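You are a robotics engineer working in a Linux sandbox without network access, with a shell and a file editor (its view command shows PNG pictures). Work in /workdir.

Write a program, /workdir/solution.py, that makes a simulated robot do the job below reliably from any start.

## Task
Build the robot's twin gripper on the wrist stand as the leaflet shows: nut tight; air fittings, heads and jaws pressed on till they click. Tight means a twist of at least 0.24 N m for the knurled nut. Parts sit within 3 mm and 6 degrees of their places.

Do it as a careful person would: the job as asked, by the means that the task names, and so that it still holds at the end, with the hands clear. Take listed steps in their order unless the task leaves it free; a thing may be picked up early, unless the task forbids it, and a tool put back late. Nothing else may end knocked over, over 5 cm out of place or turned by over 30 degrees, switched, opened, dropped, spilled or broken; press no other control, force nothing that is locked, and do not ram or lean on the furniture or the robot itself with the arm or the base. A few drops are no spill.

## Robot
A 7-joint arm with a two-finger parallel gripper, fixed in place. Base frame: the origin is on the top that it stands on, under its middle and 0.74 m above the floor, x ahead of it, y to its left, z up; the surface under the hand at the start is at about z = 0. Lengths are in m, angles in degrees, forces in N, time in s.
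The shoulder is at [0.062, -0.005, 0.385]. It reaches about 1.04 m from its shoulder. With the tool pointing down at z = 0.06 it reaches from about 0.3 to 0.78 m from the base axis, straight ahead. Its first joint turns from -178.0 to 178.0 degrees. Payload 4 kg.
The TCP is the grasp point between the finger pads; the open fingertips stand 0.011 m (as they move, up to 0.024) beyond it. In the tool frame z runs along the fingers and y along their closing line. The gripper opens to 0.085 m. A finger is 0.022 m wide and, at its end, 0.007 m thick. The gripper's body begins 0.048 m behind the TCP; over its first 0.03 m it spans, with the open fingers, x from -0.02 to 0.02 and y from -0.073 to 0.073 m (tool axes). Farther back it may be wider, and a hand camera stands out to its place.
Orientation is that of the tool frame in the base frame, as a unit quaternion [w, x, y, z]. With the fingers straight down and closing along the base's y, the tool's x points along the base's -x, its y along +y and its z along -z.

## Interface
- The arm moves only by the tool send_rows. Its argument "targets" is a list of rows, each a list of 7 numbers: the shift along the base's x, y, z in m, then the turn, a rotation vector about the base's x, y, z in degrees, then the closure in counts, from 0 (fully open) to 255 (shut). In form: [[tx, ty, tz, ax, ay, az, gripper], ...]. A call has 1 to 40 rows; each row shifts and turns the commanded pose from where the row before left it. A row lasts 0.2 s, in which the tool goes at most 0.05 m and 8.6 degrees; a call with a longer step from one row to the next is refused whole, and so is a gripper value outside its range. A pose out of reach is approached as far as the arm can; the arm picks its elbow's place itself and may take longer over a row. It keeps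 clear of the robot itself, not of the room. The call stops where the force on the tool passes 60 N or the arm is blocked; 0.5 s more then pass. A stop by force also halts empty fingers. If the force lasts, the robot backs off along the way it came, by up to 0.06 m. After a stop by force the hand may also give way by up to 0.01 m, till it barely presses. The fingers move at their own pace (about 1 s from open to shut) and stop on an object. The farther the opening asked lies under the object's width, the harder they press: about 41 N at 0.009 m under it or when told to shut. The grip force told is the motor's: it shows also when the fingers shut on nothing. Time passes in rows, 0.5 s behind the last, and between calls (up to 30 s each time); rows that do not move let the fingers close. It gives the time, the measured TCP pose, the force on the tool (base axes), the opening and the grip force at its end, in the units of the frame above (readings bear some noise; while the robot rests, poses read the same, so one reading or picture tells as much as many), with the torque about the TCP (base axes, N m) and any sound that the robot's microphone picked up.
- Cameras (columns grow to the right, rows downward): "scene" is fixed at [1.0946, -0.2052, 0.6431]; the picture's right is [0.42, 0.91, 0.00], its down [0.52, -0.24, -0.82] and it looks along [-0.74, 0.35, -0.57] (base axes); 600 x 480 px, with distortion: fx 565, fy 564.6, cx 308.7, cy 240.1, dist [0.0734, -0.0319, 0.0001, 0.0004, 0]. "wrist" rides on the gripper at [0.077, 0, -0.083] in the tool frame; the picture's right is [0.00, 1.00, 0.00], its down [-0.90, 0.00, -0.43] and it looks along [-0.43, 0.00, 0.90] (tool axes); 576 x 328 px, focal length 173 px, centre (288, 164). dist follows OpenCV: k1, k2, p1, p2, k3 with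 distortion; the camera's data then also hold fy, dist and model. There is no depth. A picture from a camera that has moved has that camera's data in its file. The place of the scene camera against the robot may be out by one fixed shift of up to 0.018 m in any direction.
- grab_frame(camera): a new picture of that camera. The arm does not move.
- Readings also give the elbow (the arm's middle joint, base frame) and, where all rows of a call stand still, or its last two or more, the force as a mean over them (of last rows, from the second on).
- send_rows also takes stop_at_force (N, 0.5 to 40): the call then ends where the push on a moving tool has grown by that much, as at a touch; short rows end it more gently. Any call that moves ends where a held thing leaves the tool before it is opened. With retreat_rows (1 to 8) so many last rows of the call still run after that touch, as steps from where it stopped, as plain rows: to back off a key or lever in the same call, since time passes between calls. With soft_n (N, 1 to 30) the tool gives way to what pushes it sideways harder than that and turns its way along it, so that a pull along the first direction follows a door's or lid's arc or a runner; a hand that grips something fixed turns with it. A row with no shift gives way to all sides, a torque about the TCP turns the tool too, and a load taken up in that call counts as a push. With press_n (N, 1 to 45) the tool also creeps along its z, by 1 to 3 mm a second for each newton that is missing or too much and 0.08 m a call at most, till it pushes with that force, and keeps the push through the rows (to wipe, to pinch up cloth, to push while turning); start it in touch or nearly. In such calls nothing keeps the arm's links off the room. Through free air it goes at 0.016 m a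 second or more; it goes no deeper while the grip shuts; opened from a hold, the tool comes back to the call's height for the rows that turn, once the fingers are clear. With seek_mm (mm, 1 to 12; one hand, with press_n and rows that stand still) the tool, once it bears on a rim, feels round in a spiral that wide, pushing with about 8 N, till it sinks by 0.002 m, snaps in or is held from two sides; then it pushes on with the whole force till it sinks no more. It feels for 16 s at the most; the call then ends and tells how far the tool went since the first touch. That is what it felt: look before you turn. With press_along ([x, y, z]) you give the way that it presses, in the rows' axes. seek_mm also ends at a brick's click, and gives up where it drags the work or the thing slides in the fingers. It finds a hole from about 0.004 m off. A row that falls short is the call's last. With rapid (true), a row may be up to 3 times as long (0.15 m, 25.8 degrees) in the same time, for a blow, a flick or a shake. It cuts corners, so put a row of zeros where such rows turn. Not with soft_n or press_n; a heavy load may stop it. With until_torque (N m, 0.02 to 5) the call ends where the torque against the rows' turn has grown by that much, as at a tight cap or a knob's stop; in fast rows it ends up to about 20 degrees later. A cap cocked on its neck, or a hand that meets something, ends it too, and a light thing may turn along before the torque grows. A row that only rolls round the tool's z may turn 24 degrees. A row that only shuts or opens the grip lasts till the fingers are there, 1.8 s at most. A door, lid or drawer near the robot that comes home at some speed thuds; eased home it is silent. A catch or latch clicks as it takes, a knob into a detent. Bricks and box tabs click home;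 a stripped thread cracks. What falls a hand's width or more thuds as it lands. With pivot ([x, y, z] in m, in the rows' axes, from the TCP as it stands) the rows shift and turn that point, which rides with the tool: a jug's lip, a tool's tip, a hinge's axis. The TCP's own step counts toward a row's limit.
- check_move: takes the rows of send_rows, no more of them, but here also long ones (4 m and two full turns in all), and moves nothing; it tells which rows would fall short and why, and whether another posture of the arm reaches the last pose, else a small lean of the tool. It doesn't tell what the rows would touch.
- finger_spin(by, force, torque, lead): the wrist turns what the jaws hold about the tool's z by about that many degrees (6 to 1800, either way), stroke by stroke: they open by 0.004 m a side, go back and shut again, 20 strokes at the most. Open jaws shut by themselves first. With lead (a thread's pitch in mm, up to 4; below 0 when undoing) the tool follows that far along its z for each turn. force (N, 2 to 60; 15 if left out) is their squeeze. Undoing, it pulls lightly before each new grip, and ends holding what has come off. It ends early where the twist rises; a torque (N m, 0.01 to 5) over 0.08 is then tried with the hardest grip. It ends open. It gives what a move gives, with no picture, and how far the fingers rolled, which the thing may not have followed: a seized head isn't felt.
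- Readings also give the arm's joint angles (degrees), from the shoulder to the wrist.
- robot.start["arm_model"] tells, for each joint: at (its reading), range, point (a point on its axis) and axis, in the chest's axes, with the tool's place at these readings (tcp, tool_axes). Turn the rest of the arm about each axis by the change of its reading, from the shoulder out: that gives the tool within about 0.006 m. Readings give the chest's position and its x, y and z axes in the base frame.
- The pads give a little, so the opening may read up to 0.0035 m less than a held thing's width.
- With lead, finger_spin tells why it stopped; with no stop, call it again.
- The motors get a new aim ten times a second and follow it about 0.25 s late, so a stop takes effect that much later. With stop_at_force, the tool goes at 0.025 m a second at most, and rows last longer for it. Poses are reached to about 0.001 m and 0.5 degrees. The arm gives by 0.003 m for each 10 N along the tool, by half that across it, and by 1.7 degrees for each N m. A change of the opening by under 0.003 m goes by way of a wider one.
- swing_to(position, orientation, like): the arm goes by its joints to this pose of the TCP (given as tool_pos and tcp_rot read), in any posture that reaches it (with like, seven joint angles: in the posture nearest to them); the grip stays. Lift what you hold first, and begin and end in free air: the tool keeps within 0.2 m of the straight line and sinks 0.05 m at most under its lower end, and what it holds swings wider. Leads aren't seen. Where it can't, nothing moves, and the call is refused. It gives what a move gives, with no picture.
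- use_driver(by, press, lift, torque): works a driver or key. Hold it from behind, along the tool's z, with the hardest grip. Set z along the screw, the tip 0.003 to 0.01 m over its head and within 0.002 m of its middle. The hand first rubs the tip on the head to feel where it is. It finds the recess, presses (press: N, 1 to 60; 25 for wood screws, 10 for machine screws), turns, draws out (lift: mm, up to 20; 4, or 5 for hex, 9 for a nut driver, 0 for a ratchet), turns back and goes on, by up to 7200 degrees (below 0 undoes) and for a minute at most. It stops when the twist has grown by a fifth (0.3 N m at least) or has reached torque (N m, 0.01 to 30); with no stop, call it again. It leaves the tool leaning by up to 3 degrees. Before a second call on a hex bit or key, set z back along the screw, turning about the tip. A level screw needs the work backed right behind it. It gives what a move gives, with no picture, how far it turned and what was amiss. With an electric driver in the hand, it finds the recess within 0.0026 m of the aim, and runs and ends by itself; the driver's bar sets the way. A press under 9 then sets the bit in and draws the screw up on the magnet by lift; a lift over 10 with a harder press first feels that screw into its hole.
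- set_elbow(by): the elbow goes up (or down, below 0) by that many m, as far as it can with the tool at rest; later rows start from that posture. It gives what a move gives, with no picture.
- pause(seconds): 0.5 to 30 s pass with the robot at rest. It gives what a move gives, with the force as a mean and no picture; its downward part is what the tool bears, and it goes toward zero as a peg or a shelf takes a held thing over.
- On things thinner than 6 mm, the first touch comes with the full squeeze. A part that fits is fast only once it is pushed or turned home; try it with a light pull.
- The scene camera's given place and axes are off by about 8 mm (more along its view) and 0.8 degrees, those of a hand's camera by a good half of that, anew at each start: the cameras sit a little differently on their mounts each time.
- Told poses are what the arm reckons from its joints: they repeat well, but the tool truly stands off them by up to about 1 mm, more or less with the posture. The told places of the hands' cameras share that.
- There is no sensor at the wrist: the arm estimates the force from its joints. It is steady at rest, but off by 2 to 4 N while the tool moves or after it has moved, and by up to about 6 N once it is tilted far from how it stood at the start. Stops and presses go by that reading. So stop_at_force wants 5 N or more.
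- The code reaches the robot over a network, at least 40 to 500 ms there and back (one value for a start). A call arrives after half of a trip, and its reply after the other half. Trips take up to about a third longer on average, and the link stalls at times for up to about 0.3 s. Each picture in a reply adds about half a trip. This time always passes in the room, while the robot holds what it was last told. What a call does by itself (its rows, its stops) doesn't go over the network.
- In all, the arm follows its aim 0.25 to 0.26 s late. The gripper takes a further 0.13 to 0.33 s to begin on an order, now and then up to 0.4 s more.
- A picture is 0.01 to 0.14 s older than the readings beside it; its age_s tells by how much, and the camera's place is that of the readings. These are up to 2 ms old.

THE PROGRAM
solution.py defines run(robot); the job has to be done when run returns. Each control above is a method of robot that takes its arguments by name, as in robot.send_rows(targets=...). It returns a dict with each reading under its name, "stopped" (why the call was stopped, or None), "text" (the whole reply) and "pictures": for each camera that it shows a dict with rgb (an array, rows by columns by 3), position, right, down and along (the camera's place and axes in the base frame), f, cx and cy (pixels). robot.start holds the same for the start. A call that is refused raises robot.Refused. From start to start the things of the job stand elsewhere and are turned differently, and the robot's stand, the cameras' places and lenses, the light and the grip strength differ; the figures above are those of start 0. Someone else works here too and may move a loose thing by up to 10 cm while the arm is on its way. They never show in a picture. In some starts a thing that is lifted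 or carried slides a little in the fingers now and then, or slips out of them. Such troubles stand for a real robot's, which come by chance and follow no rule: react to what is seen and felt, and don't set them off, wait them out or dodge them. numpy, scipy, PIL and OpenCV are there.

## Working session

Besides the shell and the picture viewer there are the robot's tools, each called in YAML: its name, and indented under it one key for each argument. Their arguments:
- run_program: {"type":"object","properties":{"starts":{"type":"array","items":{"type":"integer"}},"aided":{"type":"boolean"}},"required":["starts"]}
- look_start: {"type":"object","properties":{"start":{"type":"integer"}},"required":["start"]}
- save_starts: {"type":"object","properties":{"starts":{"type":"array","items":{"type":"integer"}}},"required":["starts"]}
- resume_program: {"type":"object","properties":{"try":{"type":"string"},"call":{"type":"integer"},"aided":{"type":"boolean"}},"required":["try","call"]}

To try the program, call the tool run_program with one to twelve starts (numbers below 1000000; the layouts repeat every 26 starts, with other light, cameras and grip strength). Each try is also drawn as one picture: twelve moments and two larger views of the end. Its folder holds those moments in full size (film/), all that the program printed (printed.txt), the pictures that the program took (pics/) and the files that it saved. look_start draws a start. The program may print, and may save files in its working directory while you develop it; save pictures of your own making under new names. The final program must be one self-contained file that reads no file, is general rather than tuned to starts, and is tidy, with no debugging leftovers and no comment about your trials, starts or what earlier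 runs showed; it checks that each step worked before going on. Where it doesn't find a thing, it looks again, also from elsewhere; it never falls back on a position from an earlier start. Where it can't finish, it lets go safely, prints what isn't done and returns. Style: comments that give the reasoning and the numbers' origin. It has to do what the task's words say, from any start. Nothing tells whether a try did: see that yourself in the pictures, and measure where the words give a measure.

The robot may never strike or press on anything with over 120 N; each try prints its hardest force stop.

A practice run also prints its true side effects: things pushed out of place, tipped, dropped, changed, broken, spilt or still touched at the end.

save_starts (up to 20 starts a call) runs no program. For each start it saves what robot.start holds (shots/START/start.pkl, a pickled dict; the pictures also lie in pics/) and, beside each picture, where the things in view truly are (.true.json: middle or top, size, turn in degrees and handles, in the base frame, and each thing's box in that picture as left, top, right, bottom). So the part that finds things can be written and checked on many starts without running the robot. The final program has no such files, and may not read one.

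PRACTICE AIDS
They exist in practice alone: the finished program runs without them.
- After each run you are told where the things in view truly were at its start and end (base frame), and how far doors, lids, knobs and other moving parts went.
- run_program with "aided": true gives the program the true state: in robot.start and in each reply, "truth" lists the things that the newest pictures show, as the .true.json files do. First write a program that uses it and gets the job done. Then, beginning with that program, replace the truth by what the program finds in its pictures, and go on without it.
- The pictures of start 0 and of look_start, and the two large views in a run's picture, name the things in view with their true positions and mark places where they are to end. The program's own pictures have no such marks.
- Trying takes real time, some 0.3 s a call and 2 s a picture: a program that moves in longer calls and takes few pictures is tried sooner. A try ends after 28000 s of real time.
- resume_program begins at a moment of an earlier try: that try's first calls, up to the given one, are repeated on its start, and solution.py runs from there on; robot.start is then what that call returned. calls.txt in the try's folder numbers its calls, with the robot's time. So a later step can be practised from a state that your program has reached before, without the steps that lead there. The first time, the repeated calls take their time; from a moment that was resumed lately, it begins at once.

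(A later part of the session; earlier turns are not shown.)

```bash
cd /workdir && cat src/80_fitter.py
```

```text
# ------------------------------------------------------------------- the job

HOVER = 0.012           # the last look at a seat is taken from this far above the first touch
# The arm gives by 3 mm for each 10 N, so aiming this far below a seat presses with 13 N. A catch
# takes at 3 to 10 N and opens as easily; less than this lets the opening fingers drag it open.
PRELOAD = 0.004
FELT_WITHIN = 0.0025    # the task allows 3 mm, and a touch tells a height to about 1 mm


class Fitter(Scout):
    """Picks the parts up and fits them."""

    def __init__(self, robot):
        super().__init__(robot)
        self.plan = None            # by which the part in the hand was taken
        self.as_grasped = None      # its pose in the tool frame at that moment
        self.down_at_grasp = None   # in the tool frame
        self.unheard = []           # the kinds of which a part wasn't heard to click

    def spin(self):
        return self.arm.stance(self.arm.aim)[5]

    def take(self, part, aside):
        """Grasps a part, if a last look from close by finds it where it was."""
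        world = self.world
        plan, planned_at = plan_grasp(world, part, self.spin(), aside), part.pose
        if plan.hold is None:
            self.make_room(part, aside)
            raise Trouble(f"the {part.kind.name} was hemmed in")
        relative = plan.hold.frame @ plan.hold.tool
        self.arm.set_opening(plan.opening)
        self.travel(nudged(part.pose @ relative, plan.way_in * LOOK_OFF), plan.way_in)
        world.confirm(part, self.look())
        DEBUG("confirm", part, planned_at, plan)
        if part.pose is None or not alike(planned_at @ relative, part.pose @ relative, 0.005, 6):
            raise Trouble(f"the {part.kind.name} isn't where it was seen")
        self.close_on(part, plan)

    def make_room(self, part, aside):
        """Puts the loose part that is nearest to this one aside."""
        near = [other for other in self.world.parts
                if other is not part and other.pose is not None and not other.seated
                and norm(other.middle - part.middle) < other.kind.shape.radius + 0.12]
        if aside or not near:
            raise Stuck(f"there is no way to grasp the {part.kind.name} where it is")
        self.fit(min(near, key=lambda other: norm(other.middle - part.middle)), aside=True)

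    def close_on(self, part, plan):
        """Goes in and shuts the fingers. If they miss the part, they come out again."""
        arm, hold = self.arm, plan.hold
        grasp = part.pose @ hold.frame @ hold.tool
        arm.move([nudged(grasp, plan.way_in * LOOK_OFF * 0.8)], 0.01)
        stopped = arm.move([grasp], 0.005, stop_at_force=10)
        if not stopped:
            arm.set_opening(0)
        DEBUG("closed", part, stopped)
        # The pads give, so the opening reads up to 3.5 mm less than the width.
        if not stopped and -3.7 < arm.opening / MM - hold.grip.width < 2.5:
            # It may have been moved since the last look. If not, 0.4 or more of its edges fit;
            # where they don't at a second grasp either, it is the light that is to blame.
            if self.measure_grasp(part, plan) > 0.33 or part.tries:
                self.world.views, part.tries = [], []
                return
        self.held = None
        part.tries.append(grasp)
        arm.set_opening(plan.opening)
        arm.move([nudged(grasp, plan.way_in * LOOK_OFF)], 0.01)
        self.world.forget(part)
        raise Trouble(f"the grasp on the {part.kind.name} failed")

    def measure_grasp(self, part, plan):
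        """Works out how the part sits in the hand. Returns the share of its edges that agree."""
        arm, hold = self.arm, plan.hold
        # The pads centre the part and square it; in their own plane it stays as it stood.
        seen = inverse(arm.pose) @ part.pose @ hold.frame
        frame = inverse(hold.tool)
        frame = turn("y", bearing(frame[::2, 2]) - bearing(seen[::2, 2])) @ frame
        frame[:3, 3] = seen[:3, 3] * [1, 0, 1]
        self.held, self.plan, self.down_at_grasp = part, plan, -arm.pose[2, :3]
        self.in_hand = self.as_grasped = frame @ inverse(hold.frame)
        # A hexagon can roll along the pads. With the part still down, one view tells how far.
        view = self.view()
        fits = [self.match_held(view, self.down_at_grasp, (0, along * MM, 0), (0.0003, MM, 1.5))
                for along in (0, -2, 2)]
        share, self.in_hand = max(fits, key=lambda fit: fit[0])[:2]
        self.as_grasped = self.in_hand
        DEBUG("grasped", part, max(fits, key=lambda fit: fit[0]))
        return share

    def match_held(self, view, down, start, spread):
        """Fits the held part's motion between the pads: down, level, and a turn.

        Returns the share of its edges that fit, less a little for a great motion, and its pose.
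        """
        down = down * [1, 0, 1] / norm(down[::2])
        pads = shift(z=fingertip(view.opening) - 0.01)
        back = inverse(self.world.camera.mount)

        def in_hand(motion):
            offset = down * motion[0] + np.cross(down, [0, 1, 0]) * motion[1]
            return shift(*offset) @ pads @ turn("y", motion[2]) @ inverse(pads) @ self.as_grasped

        sighting = Sighting(view, self.held.kind.shape, lambda x: back @ in_hand(x + start), [])
        unknowns, share = fit_edges([sighting], spread, (4, 2.5, 1.5))
        motion = unknowns + start
        return share - np.abs(motion) @ (3, 20, 0.006), in_hand(motion), motion, share

    def refit_held(self, view):
        """Sees whether the part has slid or turned in the fingers since it was grasped."""
        downs = [-self.arm.pose[2, :3], self.down_at_grasp]
        still = self.match_held(view, downs[0], (0, 0, 0), (0.0005, 0.0003, 0.5))
        # One view hardly tells a distance, so it counts that a part can only slide down.
        starts = [(slide * MM, 0, 0) for slide in range(0, 31, 3)] + [
            (slide * MM, 0, degrees) for slide in (0, 4, 8) for degrees in (-16, -8, 8, 16)]
        slid = max((self.match_held(view, down, start, (0.002, 0.0003 + start[0] / 20, 3))
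                    for down in downs[:1 + (downs[0] @ downs[1] < 0.97)] for start in starts),
                   key=lambda fit: fit[0])
        # With more freedom a fit always meets some more edges.
        self.in_hand = (slid if slid[0] > still[0] + 0.12 else still)[1]
        DEBUG("held", self.held, still, slid)
        self.held.pose = self.arm.pose @ self.in_hand

    def let_go(self, pose):
        """Opens the fingers and takes the hand away from the part, which stays at this pose."""
        self.held.pose, self.held = pose, None
        self.arm.set_opening(max(self.arm.opening, self.plan.hold.grip.width * MM) + RELEASE)
        self.back_off()

    def hold_now(self):
        frame = self.plan.hold.frame
        return Hold(self.plan.hold.grip, frame, inverse(self.in_hand @ frame), 0)

    def set_down(self):
        """Puts the held part on a free spot, to be taken better from there."""
        goal = place_for(self.world, self.held, self.hold_now(), self.plan.pitch, self.spin())
        if goal is None:
            # It has turned too far in the fingers to be put down straight.
            self.in_hand = self.as_grasped
            goal = place_for(self.world, self.held, self.plan.hold, self.plan.pitch, self.spin())
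        if goal is None:
            raise Stuck(f"there is no place to put the {self.held.kind.name} down")
        self.travel(nudged(goal @ inverse(self.in_hand), UP * 0.025), UP)
        expected = self.in_hand
        self.refit_held(self.view())
        tool = goal @ inverse(self.in_hand)
        if pose_cost(self.room(), tool, Body(self.arm.opening), 0.003, [UP])[1] is None:
            tool = goal @ inverse(expected)
        self.arm.move([nudged(tool, UP * 0.02)], 0.006, 3)
        self.arm.move([nudged(tool, UP * -0.008)], 0.003, stop_at_force=8)
        self.check_hold()
        DEBUG("push", self.held, tool)
        self.let_go(goal)

    def seat_seen(self, part, view):
        """The part's seat, measured in this view on what it goes onto.

        Taken from the posture in which the part goes in, this cancels the arm's own errors.
        """
        world = self.world
        base, seat = world.base_of(part), world.seat_of(part)

        def motion(x):
            return seat @ shift(*x[:3]) @ turn("z", x[3]) @ inverse(seat)

        sightings = world.sightings(base, [view], lambda x: motion(x) @ base.pose)
        unknowns, share = fit_edges(sightings, (0.0015, 0.0015, 0.0007, 0.7), (4, 2.5, 1.5))
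        DEBUG("seat", part, unknowns, share)
        return motion(unknowns) @ seat

    def line_up(self, part):
        """Brings the held part just above its seat. Returns the tool's pose with it seated."""
        above = UP * (part.kind.lead_in * MM + HOVER)
        for _ in range(3):
            goal = best_release(self.room(), part.kind, self.hold_now(),
                                seat_goals(self.world, part), self.spin())[1]
            if goal is None:
                raise Trouble(f"the {part.kind.name} can't be fitted as it is held")
            self.travel(nudged(goal @ inverse(self.in_hand), above), UP)
            view = self.view()
            self.refit_held(view)
            # If it has slid further than this, the hand is brought into line anew.
            if alike(self.held.pose, nudged(goal, above), 0.005, 3):
                break
        twin = inverse(self.world.seat_of(part)) @ goal
        return self.seat_seen(part, view) @ twin @ inverse(self.in_hand)

    def push_home(self, part, tool):
        """Lowers the held part into its seat by feel.

        Returns how far above its seat it was felt to end, or None if it didn't go in.
        """
        arm, kind = self.arm, part.kind

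        def lower(goal, stride=0.002, **guard):
            arm.move([nudged(tool, UP * goal)], stride, **guard)
            self.check_hold()
            DEBUG("push", part, tool)
            return (arm.pose - tool)[2, 3]

        arm.sounds = ""
        lower(kind.lead_in * MM + 0.004, 0.004, stop_at_force=10)
        for force in (10, 15):
            # After a stop by force the hand gives way, which would pull a catch open again.
            # So for a part that clicks, the guarded moves end above the catch.
            height = lower(0.003 if kind.clicks else -PRELOAD, stop_at_force=force)
            if height < min(0.6 * kind.lead_in, 8) * MM or "snap" in arm.sounds:
                break
            # A chamfer pushes the hand toward the hole.
            aside = np.clip((arm.pose - arm.aim)[:3, 3] * [1.5, 1.5, 0], -0.002, 0.002)
            tool = nudged(tool, aside)
            lower(height + 0.002)
        else:
            return None
        if not kind.clicks:
            return height
        if kind.paired:
            # Till it is pressed, its catch holds it 1.2 mm above its seat.
            lower(max(height - 0.0015, 0.0015))
            return 0
        height = lower(height - PRELOAD if "snap" in arm.sounds else -PRELOAD)
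        # The arm's give tells the push: it is kept up after the click, and doubled if none came.
        give = PRELOAD * (1 if "snap" in arm.sounds else 2)
        if (arm.pose - arm.aim)[2, 3] < 0.7 * give:
            height = lower(max(height - give, -0.01))
        return 0 if "snap" in arm.sounds else height if abs(height) < FELT_WITHIN else None

    def insert(self, part):
        """Puts the held part in its seat. Returns whether that felt and sounded right."""
        arm, kind = self.arm, part.kind
        # What is least sure is where it sits along the pads, so later tries go to either side.
        for aside in (0, 0, 0.0015, -0.0015):
            tool = self.line_up(part)
            height = self.push_home(part, nudged(tool, np.cross(tool[:3, 1], UP) * aside))
            if height is not None:
                part.seated = True
                self.let_go(self.world.seat_of(part))
                return abs(height) < FELT_WITHIN
            arm.move([nudged(tool, UP * (kind.lead_in * MM + HOVER))], 0.004)
            self.check_hold()
        raise Trouble(f"the {kind.name} won't go into its seat")

    def tighten(self, nut):
        """Runs the nut down its thread till it is tight. Returns whether it went the whole way."""
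        arm, grip = self.arm, NUT.grips[0]
        # The fingertips start level with the knurl's lower edge, and follow it down.
        hold = Hold(grip, np.eye(4), shift(z=grip.low * MM + fingertip(grip.width * MM))
                    @ POINTING_DOWN, 0)
        arm.set_opening(grip.width * MM + 0.016)
        goal = best_release(self.room(), NUT, hold, seat_goals(self.world, nut), 0)[1]
        if goal is None:
            raise Stuck("the fingers can't get at the nut")
        self.travel(nudged(goal @ hold.tool, UP * 0.04), UP)
        twin = inverse(self.world.seat_of(nut)) @ goal
        tool = self.seat_seen(nut, self.view()) @ twin @ hold.tool
        arm.move([nudged(tool, UP * 0.02), tool], 0.005, stop_at_force=10)
        # A call turns it by about 1000 degrees, so three should do.
        for _ in range(4):
            arm.note(self.robot.finger_spin(by=1800, force=15, torque=NUT_TORQUE, lead=NUT_PITCH))
            arm.aim = arm.pose
            DEBUG("push", nut, tool)
            if tight := "torque asked" in arm.text:
                break
        travel = (tool - arm.pose)[2, 3]
        arm.set_opening(grip.width * MM + 0.016)
        self.back_off()
        if not tight:
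            self.world.forget(nut)
            raise Trouble("the nut doesn't get tight")
        nut.pose = nudged(self.world.seat_of(nut), UP * -NUT_TRAVEL)
        return abs(travel - NUT_TRAVEL) < FELT_WITHIN

    def looks_seated(self, part):
        """Whether a picture shows a fitted part in its seat."""
        view, pose = self.view(), part.pose
        fits = [fit_edges(self.world.sightings(part, [view],
                                               lambda x: nudged(pose, x + UP * raised)),
                          (0.001, 0.001, 0.002), (3, 2, 1.5)) + (raised,)
                for raised in np.arange(0, part.kind.lead_in + 5, 4) * MM]
        unknowns, share, raised = max(fits, key=lambda fit: fit[1] - 10 * fit[2])
        DEBUG("height", part, unknowns + UP * raised, share)
        # One view gives the height to some 3 mm, and mostly meets over 0.65 of the edges.
        return share > 0.55 and abs(unknowns[2] + raised) < 0.005

    def press(self, part):
        """Presses a part home with the fingertips. Returns whether they met it at its height."""
        arm, room, kind = self.arm, self.room(), part.kind
        opening = kind.straddle * MM
        # Over the bar's middle line, nothing is tipped.
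        spot = nudged(part.pose, -self.world.stand.pose[:3, 1] * part.seat[1, 3])[:3, 3]
        tools = [shift(*spot) @ shift(z=kind.top * MM + fingertip(opening)) @ POINTING_DOWN
                 @ turn("z", side + kind.askew - bearing(self.world.stand.pose[:, 0]))
                 for side in (0, 180)]
        tool = min(tools, key=lambda tool: pose_cost(room, nudged(tool, UP * 0.025),
                                                     Body(opening), 0.003, [UP])[0])
        arm.set_opening(opening)
        self.travel(nudged(tool, UP * 0.025), UP)
        if not arm.move([nudged(tool, UP * 0.003)], 0.003, stop_at_force=12):
            arm.move([nudged(tool, UP * -1.3 * PRELOAD)], 0.002)
        height = (arm.pose - tool)[2, 3]
        DEBUG("pressed", part, tool)
        arm.move([nudged(tool, UP * 0.025)], 0.006)
        self.back_off()
        return abs(height) < FELT_WITHIN

    def find(self, part):
        """Looks for a lost part, which may have stayed in its seat or fallen into it."""
        self.recover(part)
        found, seat = part.pose, self.world.seat_of(part)
        if any(alike(found, seat @ twin, 0.008, 15) for twin in part.kind.twins(reversed_too=True)):
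            part.pose = seat
            part.seated = self.world.is_next(part) and self.press(part)
            part.pose = seat if part.seated else found

    def fit(self, part, aside=False):
        """Does a step of the leaflet, or only puts a part aside; after a mishap it tries again."""
        while part.attempts < 16:
            part.attempts += 1
            try:
                if self.held:
                    self.set_down()
                if part.pose is None:
                    self.find(part)
                sure = True
                if not part.seated:
                    self.take(part, aside)
                    if not self.plan.to_seat:
                        self.set_down()
                        if aside:
                            return
                        continue
                    sure = self.insert(part)
                if part.kind is NUT:
                    sure = self.tighten(part)
                if (sure and self.looks_seated(part)) or self.press(part):
                    if part.kind.paired and "pop" in self.arm.sounds:
                        self.press(self.world.base_of(part))
                    part.done = True
                    return
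                self.world.forget(part)
                raise Trouble(f"the {part.kind.name} didn't stay in its seat")
            except Trouble as trouble:
                print(f"Trying again: {trouble}.")
        raise Stuck(f"the {part.kind.name} couldn't be fitted")

    def close_catches(self, latest):
        """Presses on the fitted parts, from the latest outward, till all were heard to click."""
        arm, world = self.arm, self.world
        fitted = sorted((part for part in world.parts if part.seated and part.kind.clicks),
                        key=lambda part: norm(part.middle - latest.middle))
        for afresh in (False, True):
            for part in fitted:
                if arm.catches >= len(fitted):
                    return
                with contextlib.suppress(Trouble):
                    if (afresh and part.kind is latest.kind) or not self.press(part):
                        world.forget(part)
                        self.fit(part)
                        self.press(part)
        if arm.catches < len(fitted):
            arm.catches = len(fitted)
            self.unheard.append(latest.kind)

    def assemble(self):
        """Does the leaflet's steps in their order."""
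        world = self.world
        for part in world.parts:
            if part.done:
                continue
            DEBUG("step", part)
            for other in hemmed_in(world, self.spin()) if part.kind is BAR else ():
                with contextlib.suppress(Stuck):
                    self.fit(other, aside=True)
            self.fit(part)
            waits = part.kind.paired and any(other.kind is part.kind and not other.done
                                             for other in world.parts)
            if part.kind.clicks and not waits:
                self.close_catches(part)

    def withdraw(self):
        """Leaves nothing in the hand, and the hand clear of everything."""
        if self.held:
            with contextlib.suppress(Trouble, Stuck):
                self.set_down()
        if self.held:
            # With no free spot to be had, it goes straight down till it rests on something.
            self.arm.move([nudged(self.arm.aim, UP * -self.arm.aim[2, 3])], 0.005, stop_at_force=8)
            self.let_go(self.arm.pose @ self.in_hand)
        if self.world.wall is not None:
            self.back_off()
```

```bash
cd /workdir && cat src/40_arm.py src/70_scout.py src/90_run.py
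```

```text
# --------------------------------------------------------------------- arm

# The arm's lengths, read off its arm_model: shoulder to elbow, elbow to wrist, wrist to TCP.
SHOULDER = np.array([0.06, 0.0, 0.385])
UPPER_ARM, FOREARM, WRIST_TO_TCP = 0.4208, 0.3143, 0.3095
FULL_OPENING = 0.085
OPENING_PER_COUNT = 0.000337        # measured; close to the same all along the stroke
POINTING_DOWN = turn("x", 180)


def stance_of(pose):
    """A tool pose in terms that suit the arm, so that paths straight in them are easy for it.

    They are the wrist's bearing and distance from the shoulder's axis, the TCP's height,
    the tool's lean (two parts of a rotation vector) and its spin. At spin 0 the hand
    camera faces away from the robot; the last joint ends at a spin of about 175.
    """
    wrist = pose[:3, 3] - WRIST_TO_TCP * pose[:3, 2] - SHOULDER
    local = turn("z", -bearing(wrist)) @ pose
    hinge = np.array([local[1, 2], -local[0, 2], 0])
    lean = hinge / max(norm(hinge), 1e-9) * angle_of(-local[2, 2])
    spin = bearing((twist((0, 0, 0), -lean) @ local)[:, 0])
    return np.array([bearing(wrist), norm(wrist[:2]), pose[2, 3], lean[0], lean[1], spin])


def pose_of(stance):
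    heading, distance, height, lean_x, lean_y, spin = stance
    pose = (turn("z", heading) @ twist((distance, 0, 0), (lean_x, lean_y, 0))
            @ turn("z", spin) @ POINTING_DOWN)
    pose[:2, 3] += SHOULDER[:2] + WRIST_TO_TCP * pose[:2, 2]
    pose[2, 3] = height
    return pose


def elbow_and_wrist(pose, strict=True):
    """Where they are with the elbow straight up; if strict, None near a joint's end."""
    wrist = pose[:3, 3] - WRIST_TO_TCP * pose[:3, 2]
    span = norm(wrist - SHOULDER)
    # These spans bend the elbow by 140 and 15 degrees; its range is 2 to 145.
    if strict and not 0.271 < span < 0.729:
        return None
    out = (wrist - SHOULDER) / span
    up = np.array([0, 0, 1]) - out[2] * out
    along = (UPPER_ARM ** 2 - FOREARM ** 2 + span ** 2) / (2 * span)
    elbow = SHOULDER + along * out + abs(UPPER_ARM ** 2 - along ** 2) ** 0.5 * up / norm(up)
    # The wrist bends by 117 degrees at most.
    if strict and angle_of((wrist - elbow) @ pose[:3, 2] / FOREARM) > 110:
        return None
    return elbow, wrist


def paced(poses, stride, swing):
    """Poses along the given ones, a row apart, that start and end gently.

    A row covers at most `stride` m and `swing` degrees.
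    """
    steps = [step_between(a, b) for a, b in zip(poses, poses[1:])]
    marks = np.cumsum([0] + [max(norm(s) / stride, norm(r) / swing, 1e-6) for s, r in steps])
    count = max(1, int(marks[-1]))
    while True:
        pace = np.minimum(np.minimum(np.arange(1, count + 1), np.arange(count, 0, -1)) / 3, 1)
        if pace.sum() >= marks[-1]:
            break
        count += 1
    result = []
    for mark in np.cumsum(pace) / pace.sum() * marks[-1]:
        i = min(np.searchsorted(marks, mark) - 1, len(steps) - 1)
        part = (mark - marks[i]) / (marks[i + 1] - marks[i])
        result.append(nudged(poses[i], steps[i][0] * part, steps[i][1] * part))
    return result


class Arm:
    """The robot's controls, in terms of tool poses."""

    def __init__(self, robot):
        self.robot = robot
        self.closure = 0
        self.sounds = ""
        self.catches = 0            # how many are shut: they snap as they take and pop as they open
        self.note(robot.start)
        self.aim = self.pose        # the commanded pose, which the rows shift

    def note(self, reply):
        w, x, y, z = reply["tcp_rot"]
        self.pose = shift(*reply["tool_pos"])
        self.pose[:3, :3] = Rotation.from_quat([x, y, z, w]).as_matrix()
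        self.opening = reply["width"]
        self.joints = reply["joint angles"]
        self.elbow = np.array(reply["elbow"])
        self.force = np.array(reply["wrist_force"])  # DEV
        heard = str(reply.get("heard") or "")
        self.sounds += heard
        self.catches += heard.count("snap") - heard.count("pop")
        self.text = reply["text"]
        return reply["stopped"]

    def follow(self, poses, **guard):
        """Goes through the poses, one a row. Returns why it stopped early, or None."""
        for first in range(0, len(poses), 40):
            path = [self.aim] + poses[first:first + 40]
            rows = [[*map(float, np.concatenate(step_between(a, b))), self.closure]
                    for a, b in zip(path, path[1:])]
            stopped = self.note(self.robot.send_rows(targets=rows, **guard))
            if stopped and "row's line" in self.text:
                line = paced(path, 0.2 * MM, 0.2)
                self.aim = min(line, key=lambda pose: norm((pose - self.pose)[:3, 3]))
            else:
                self.aim = self.pose if stopped else path[-1]
            if stopped:
                return stopped
        return None

    def move(self, poses, stride, swing=4, **guard):
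        """Goes along the poses at `stride` m and `swing` degrees a row."""
        return self.follow(paced([self.aim] + poses, stride, swing), **guard)

    def set_opening(self, opening):
        self.closure = int(np.clip(round((FULL_OPENING - opening) / OPENING_PER_COUNT), 0, 255))
        return self.follow([self.aim])

    def trust_readings(self):
        """In free air the tool is where it was sent, give or take 0.6 mm and a slow drift."""
        offset, rotation = step_between(self.aim, self.pose)
        share = 1 if norm(offset) > 3 * MM or norm(rotation) > 1.5 else 0.3
        self.aim = nudged(self.aim, offset * share, rotation * share)

    def mend_posture(self):
        """Turning the tool swings the elbow out, or winds up the wrist where that is straight.

        The plans count on the elbow being up and on the fifth joint being near 0.
        """
        elbow, wrist = elbow_and_wrist(self.pose, strict=False)
        for _ in range(3):
            # With the wrist straight, raising the elbow would wind it up all the more.
            if norm(self.elbow - elbow) > (0.05 if abs(self.joints[5]) > 20 else 0.1):
                self.note(self.robot.set_elbow(by=0.3))
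        heading, _, _, lean_x, lean_y, spin = self.stance(self.pose)
        if abs(self.joints[4]) > 60 + abs(lean_x):
            pitch = angle_of((elbow - SHOULDER)[2] / UPPER_ARM)
            bend = angle_of((elbow - SHOULDER) @ (wrist - elbow) / UPPER_ARM / FOREARM)
            like = heading, pitch, 0, bend, 0, 180 - pitch - bend + lean_y, spin
            quaternion = np.roll(Rotation.from_matrix(self.pose[:3, :3]).as_quat(), 1)
            with contextlib.suppress(self.robot.Refused):
                self.note(self.robot.swing_to(position=self.pose[:3, 3].tolist(),
                                              orientation=quaternion.tolist(),
                                              like=[*map(float, like)]))
                self.aim = self.pose

    def stance(self, pose):
        """The stance of a pose near the present one, with the spin wound as it is now."""
        stance = stance_of(pose)
        now = stance_of(self.pose)[5]
        # Past a half turn, the last joint's side tells which way it is wound.
        if abs(now) > 150 and now * self.joints[6] < 0:
            now -= 360 * np.sign(now)
        stance[5] = now + wrapped(stance[5] - now)
        return stance


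# ------------------------------------------------------ moving and looking

class Scout:
    """Takes the hand about the table without touching anything, and finds things."""

    def __init__(self, robot):
        self.robot = robot
        self.arm, self.world = Arm(robot), World()
        self.held, self.in_hand = None, None        # a part, and its pose in the tool frame

    def body(self):
        if self.held:
            return Body(self.arm.opening, self.held.kind.shape, self.in_hand)
        return Body(self.arm.opening)

    def room(self):
        return Room(self.world, self.held)

    def view(self):
        picture = self.robot.grab_frame(camera="wrist")["pictures"]["wrist"]
        if self.held:
            self.held.pose = self.arm.pose @ self.in_hand
        return View(picture, self.world.camera, self.arm.pose, self.arm.opening)

    def look(self):
        view = self.view()
        self.world.add_view(view)
        return view

    def check_hold(self):
        """Notices when the part has left the fingers, which then shut on nothing."""
        if self.held and (self.arm.opening < 0.006 or "left the tool" in self.arm.text):
            part, self.held = self.held, None
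            part.pose = self.arm.pose @ self.in_hand
            self.world.forget(part)
            # Till they are opened, the robot would stop any move on account of it.
            self.arm.set_opening(self.arm.opening + RELEASE)
            raise Trouble(f"the {part.kind.name} slipped out of the fingers")

    def glide(self, poses, in_the_open=True):
        """Goes along poses in free air: at 0.2 m/s, or 0.12 m/s with a part in the hand."""
        stride, swing = (0.024, 6) if self.held else (0.04, 8)
        # After each 50 degrees or so that the tool has turned, the posture is mended.
        stances = np.array([stance_of(pose)[3:] for pose in [self.arm.aim] + poses])
        turned = np.cumsum(np.abs(wrapped(np.diff(stances, axis=0))) @ [2, 0, 1])
        legs = np.minimum(turned / (turned[-1] + 1e-6), 0.999) * np.ceil(turned[-1] / 60) // 1
        for leg in np.unique(legs):
            stopped = self.arm.move([pose for pose, its in zip(poses, legs) if its == leg],
                                    stride, swing)
            self.check_hold()
            if stopped:
                raise Trouble(f"the arm was stopped on its way: {stopped}")
            self.arm.trust_readings()
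            if in_the_open:
                self.arm.mend_posture()
                self.check_hold()

    def way_out(self, room, body):
        here = self.arm.aim
        # The hand may be touching something now; then it only has to get no deeper.
        least = min(room.gap(here, hand(body.opening)) - MM, 0.002)
        return (room.way_out(here, body, least, [UP, -here[:3, 2], -here[:3, 2] * [1, 1, 0.3]])[0]
                or [here, nudged(here, UP * max(room.lift(here, body), 0))])

    def back_off(self):
        """Takes the hand straight out into the open."""
        self.glide(self.way_out(self.room(), self.body()))

    def travel(self, goal, direction=None):
        """Takes the tool to a pose: out into the open, over all things, and in again.

        If a direction is given, the hand comes in from there.
        """
        room, body = self.room(), self.body()
        way_out = self.way_out(room, body)
        way_in = room.way_out(goal, body, MM, None if direction is None else [direction])[0]
        route = way_in and room.route(self.arm.stance(way_out[-1]), stance_of(way_in[-1]), body)
        if not route:
            raise Trouble("there is no free way to where the hand has to go")
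        self.glide(way_out + route)
        if len(way_in) > 1:
            self.glide(way_in[::-1], in_the_open=False)

    def survey(self):
        """Finds the leaflet and the stand, calibrates the camera, and finds all the rest."""
        world = self.world
        self.arm.mend_posture()
        for heading in self.safe_headings():
            spins = np.array([135, 45, -45, -135]) * np.sign(self.arm.stance(self.arm.aim)[5] + 0.1)
            for spin in spins:
                start = self.arm.stance(self.arm.aim)
                # At this height the fingertips clear the leaflet, the tallest thing, by 50 mm.
                goal = np.array([heading, 0.42, 0.33, 0, 0, spin])
                self.glide([pose_of(start + (goal - start) * share)
                            for share in np.linspace(0, 1, 30)])
                self.look()
            world.find_leaflet()
            world.recognise([world.stand])
            if world.leaflet.pose is not None and world.stand.pose is not None:
                break
        else:
            raise Stuck("the leaflet or the wrist stand is nowhere to be seen")
        self.calibrate(spins[::-1])
        world.place_wall()
        world.recognise(world.missing())
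        self.search(world.missing())

    def safe_headings(self):
        """Headings that keep the hand deep inside the table, and so far from the wall."""
        pictures = self.robot.start["pictures"]
        scene = pictures["scene"]
        pose = shift(*scene["position"])
        pose[:3, :3] = np.transpose([scene["right"], scene["down"], scene["along"]])
        bare = colour_bins(cv2.GaussianBlur(scene["rgb"].astype(np.float32), (0, 0), 1))[2]
        self.world.add_view(View(pictures["wrist"], self.world.camera, self.arm.pose,
                                 self.arm.opening))
        # The scene camera's place is a few cm out, which is good enough for this alone.
        table = ConvexHull(np.vstack([self.world.table_corners, table_points(
            bare, scene["f"], np.array([scene["cx"], scene["cy"]]), pose)])).equations
        best = max(range(-120, 121, 3),
                   key=lambda heading: inside(table, pose_of([heading, 0.42, 0, 0, 0, 0])[:3, 3]))
        return best, best - 15, best + 15

    def calibrate(self, spins):
        """Looks at the stand from four sides, close up, to learn where the camera truly is."""
        world = self.world
        world.calibrate(world.views, (8, 6, 4, 3, 2))
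        close = []
        room, body = self.room(), self.body()
        stance = stance_of(shift(*world.stand.pose[:2, 3], 0.145) @ POINTING_DOWN)
        for spin, side in zip(spins, (1, -1, -1, 1)):
            # Seen now to the left and now to the right, it also shows how the camera is rolled.
            # With the TCP 30 mm past it, it is halfway up the picture.
            poses = [pose_of(np.append(stance[:5], spin)) @ shift(-0.03, side * aside)
                     for aside in (0.13, -0.13, 0.08, -0.08, 0.04, -0.04, 0)]
            self.travel(next((pose for pose in poses if room.lift(pose, body) <= 0
                              and pose_cost(room, pose, body, 0.015)[0] < 2), poses[-1]))
            close.append(self.look())
        world.calibrate(world.views, (6, 4, 3, 2))
        world.orient_stand(close)
        share = world.calibrate(world.views, (3, 2, 1.5, 1.5))
        DEBUG("calibrated", share)
        if share < 0.6:
            raise Stuck("the wrist stand doesn't look as it should")

    def search(self, things, fallen=False, looks=12):
        """Looks from place after place until these things are found, or the looks are spent."""
        world = self.world
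        # Near the robot the tool leans inward to look under the plate, and far off outward.
        stances = [np.array([heading, distance, height, 0, lean, spin])
                   for heading in range(-120, 121, 15) for spin in range(-135, 136, 45)
                   for distance, height, lean in ((0.36, 0.12, 25), (0.33, 0.16, 0), (0.43, 0.16, 0),
                                                  (0.54, 0.16, 0), (0.66, 0.16, 0), (0.66, 0.16, -35))
                   if inside(world.table, pose_of([heading, distance, 0, 0, lean, 0])[:3, 3]) > 0]
        for count in range(looks):
            things = [thing for thing in things if thing.pose is None]
            if not things:
                return
            points, interest = world.unexplored(things)
            self.look_from(stances, lambda view, hidden: world.clarity(view, points, hidden) @ interest)
            world.recognise(things + world.missing(), fallen or count >= 3)

    def look_around(self, place):
        """Looks at a place from three sides, close up."""
        world, place = self.world, place * [1, 1, 0] + UP * 0.015
        stances = [stance_of(shift(*place) @ turn("z", side) @ turn("y", lean) @ shift(z=distance)
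                             @ turn("z", spin) @ POINTING_DOWN)
                   for side in range(0, 360, 30) for lean in (0, 25, 50)
                   for distance in (0.1, 0.16, 0.24) for spin in (0, 180)]
        points = place + [(x, y, 0) for x, y in itertools.product(np.arange(-3, 4) / 50, repeat=2)]
        interest, sides = np.ones(len(points)), []

        def gain(view, hidden):
            sight = view.pose[:3, 3] - place
            # Views 45 degrees apart tell as much of depth as they do of the rest.
            novelty = min([45] + [angle_of(side @ sight / norm(sight)) for side in sides]) + 5
            return world.clarity(view, points, hidden) @ interest * novelty / norm(sight)

        for _ in range(3):
            view = self.look_from(stances, gain)
            interest *= 1 - 0.7 * world.clarity(view, points)
            sides.append((view.pose[:3, 3] - place) / norm(view.pose[:3, 3] - place))

    def look_from(self, stances, gain):
        """Looks from the free stance whose view gains the most, for the least way."""
        room, body, here = self.room(), self.body(), self.arm.stance(self.arm.aim)
        sample = self.world.views[-1] if self.world.views else self.look()

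        def demerit(stance, hidden=False):
            way = np.abs(stance - here) @ [1 / 100, 1, 0, 1 / 100, 1 / 100, 1 / 300]
            return -gain(sample.imagined_at(pose_of(stance)), hidden) / (1 + way)

        def is_free(stance):
            pose = pose_of(stance)
            return (abs(stance[5]) < SPIN_LIMIT and room.reaches(pose) and room.lift(pose, body) <= 0
                    and room.gap(pose, hand(body.opening)) > 0.015)

        # What things hide takes longer to work out, so it is done for the best few alone.
        best = itertools.islice(filter(is_free, sorted(stances, key=demerit)), 30)
        for stance in sorted(best, key=partial(demerit, hidden=True)):
            if room.route(here, stance, body):
                self.travel(pose_of(stance))
                return self.look()
        raise Trouble("there is no free place to look from")

    def recover(self, part):
        """Finds a part that has fallen or been moved, or that hasn't been seen at all."""
        world, places = self.world, []
        self.back_off()
        self.arm.set_opening(FULL_OPENING)
        for attempt in range(5):
            place = world.oddest_place(places) if attempt % 3 else part.last_seen
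            # It may have been taken for a part of the same colours: the dowels differ in size alone.
            for other in world.parts if attempt == 2 else ():
                if (other.pose is not None and not other.seated and other.kind is not part.kind
                        and other.kind.shape.made_of == part.kind.shape.made_of):
                    world.forget(other)
                    place = other.last_seen
            if place is not None:
                places.append(place)
                self.look_around(place)
                world.recognise_tumbled(part, place)
            self.search([part], fallen=True, looks=4)
            DEBUG("recovered", part, attempt)
            if part.pose is not None:
                return
        raise Stuck(f"the {part.kind.name} is nowhere to be seen")


def run(robot):
    fitter = Fitter(robot)
    try:
        fitter.survey()
        fitter.assemble()
    except (Trouble, Stuck, robot.Refused) as reason:
        print(f"Giving up: {reason}.")
    with contextlib.suppress(Trouble, robot.Refused):
        fitter.withdraw()
    left = [part.kind.name for part in fitter.world.parts if not part.done]
    left += [f"{kind.name} (not heard to click)" for kind in fitter.unheard]
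    print(f"Not done: {', '.join(left)}." if left else "The twin gripper is built.")
```

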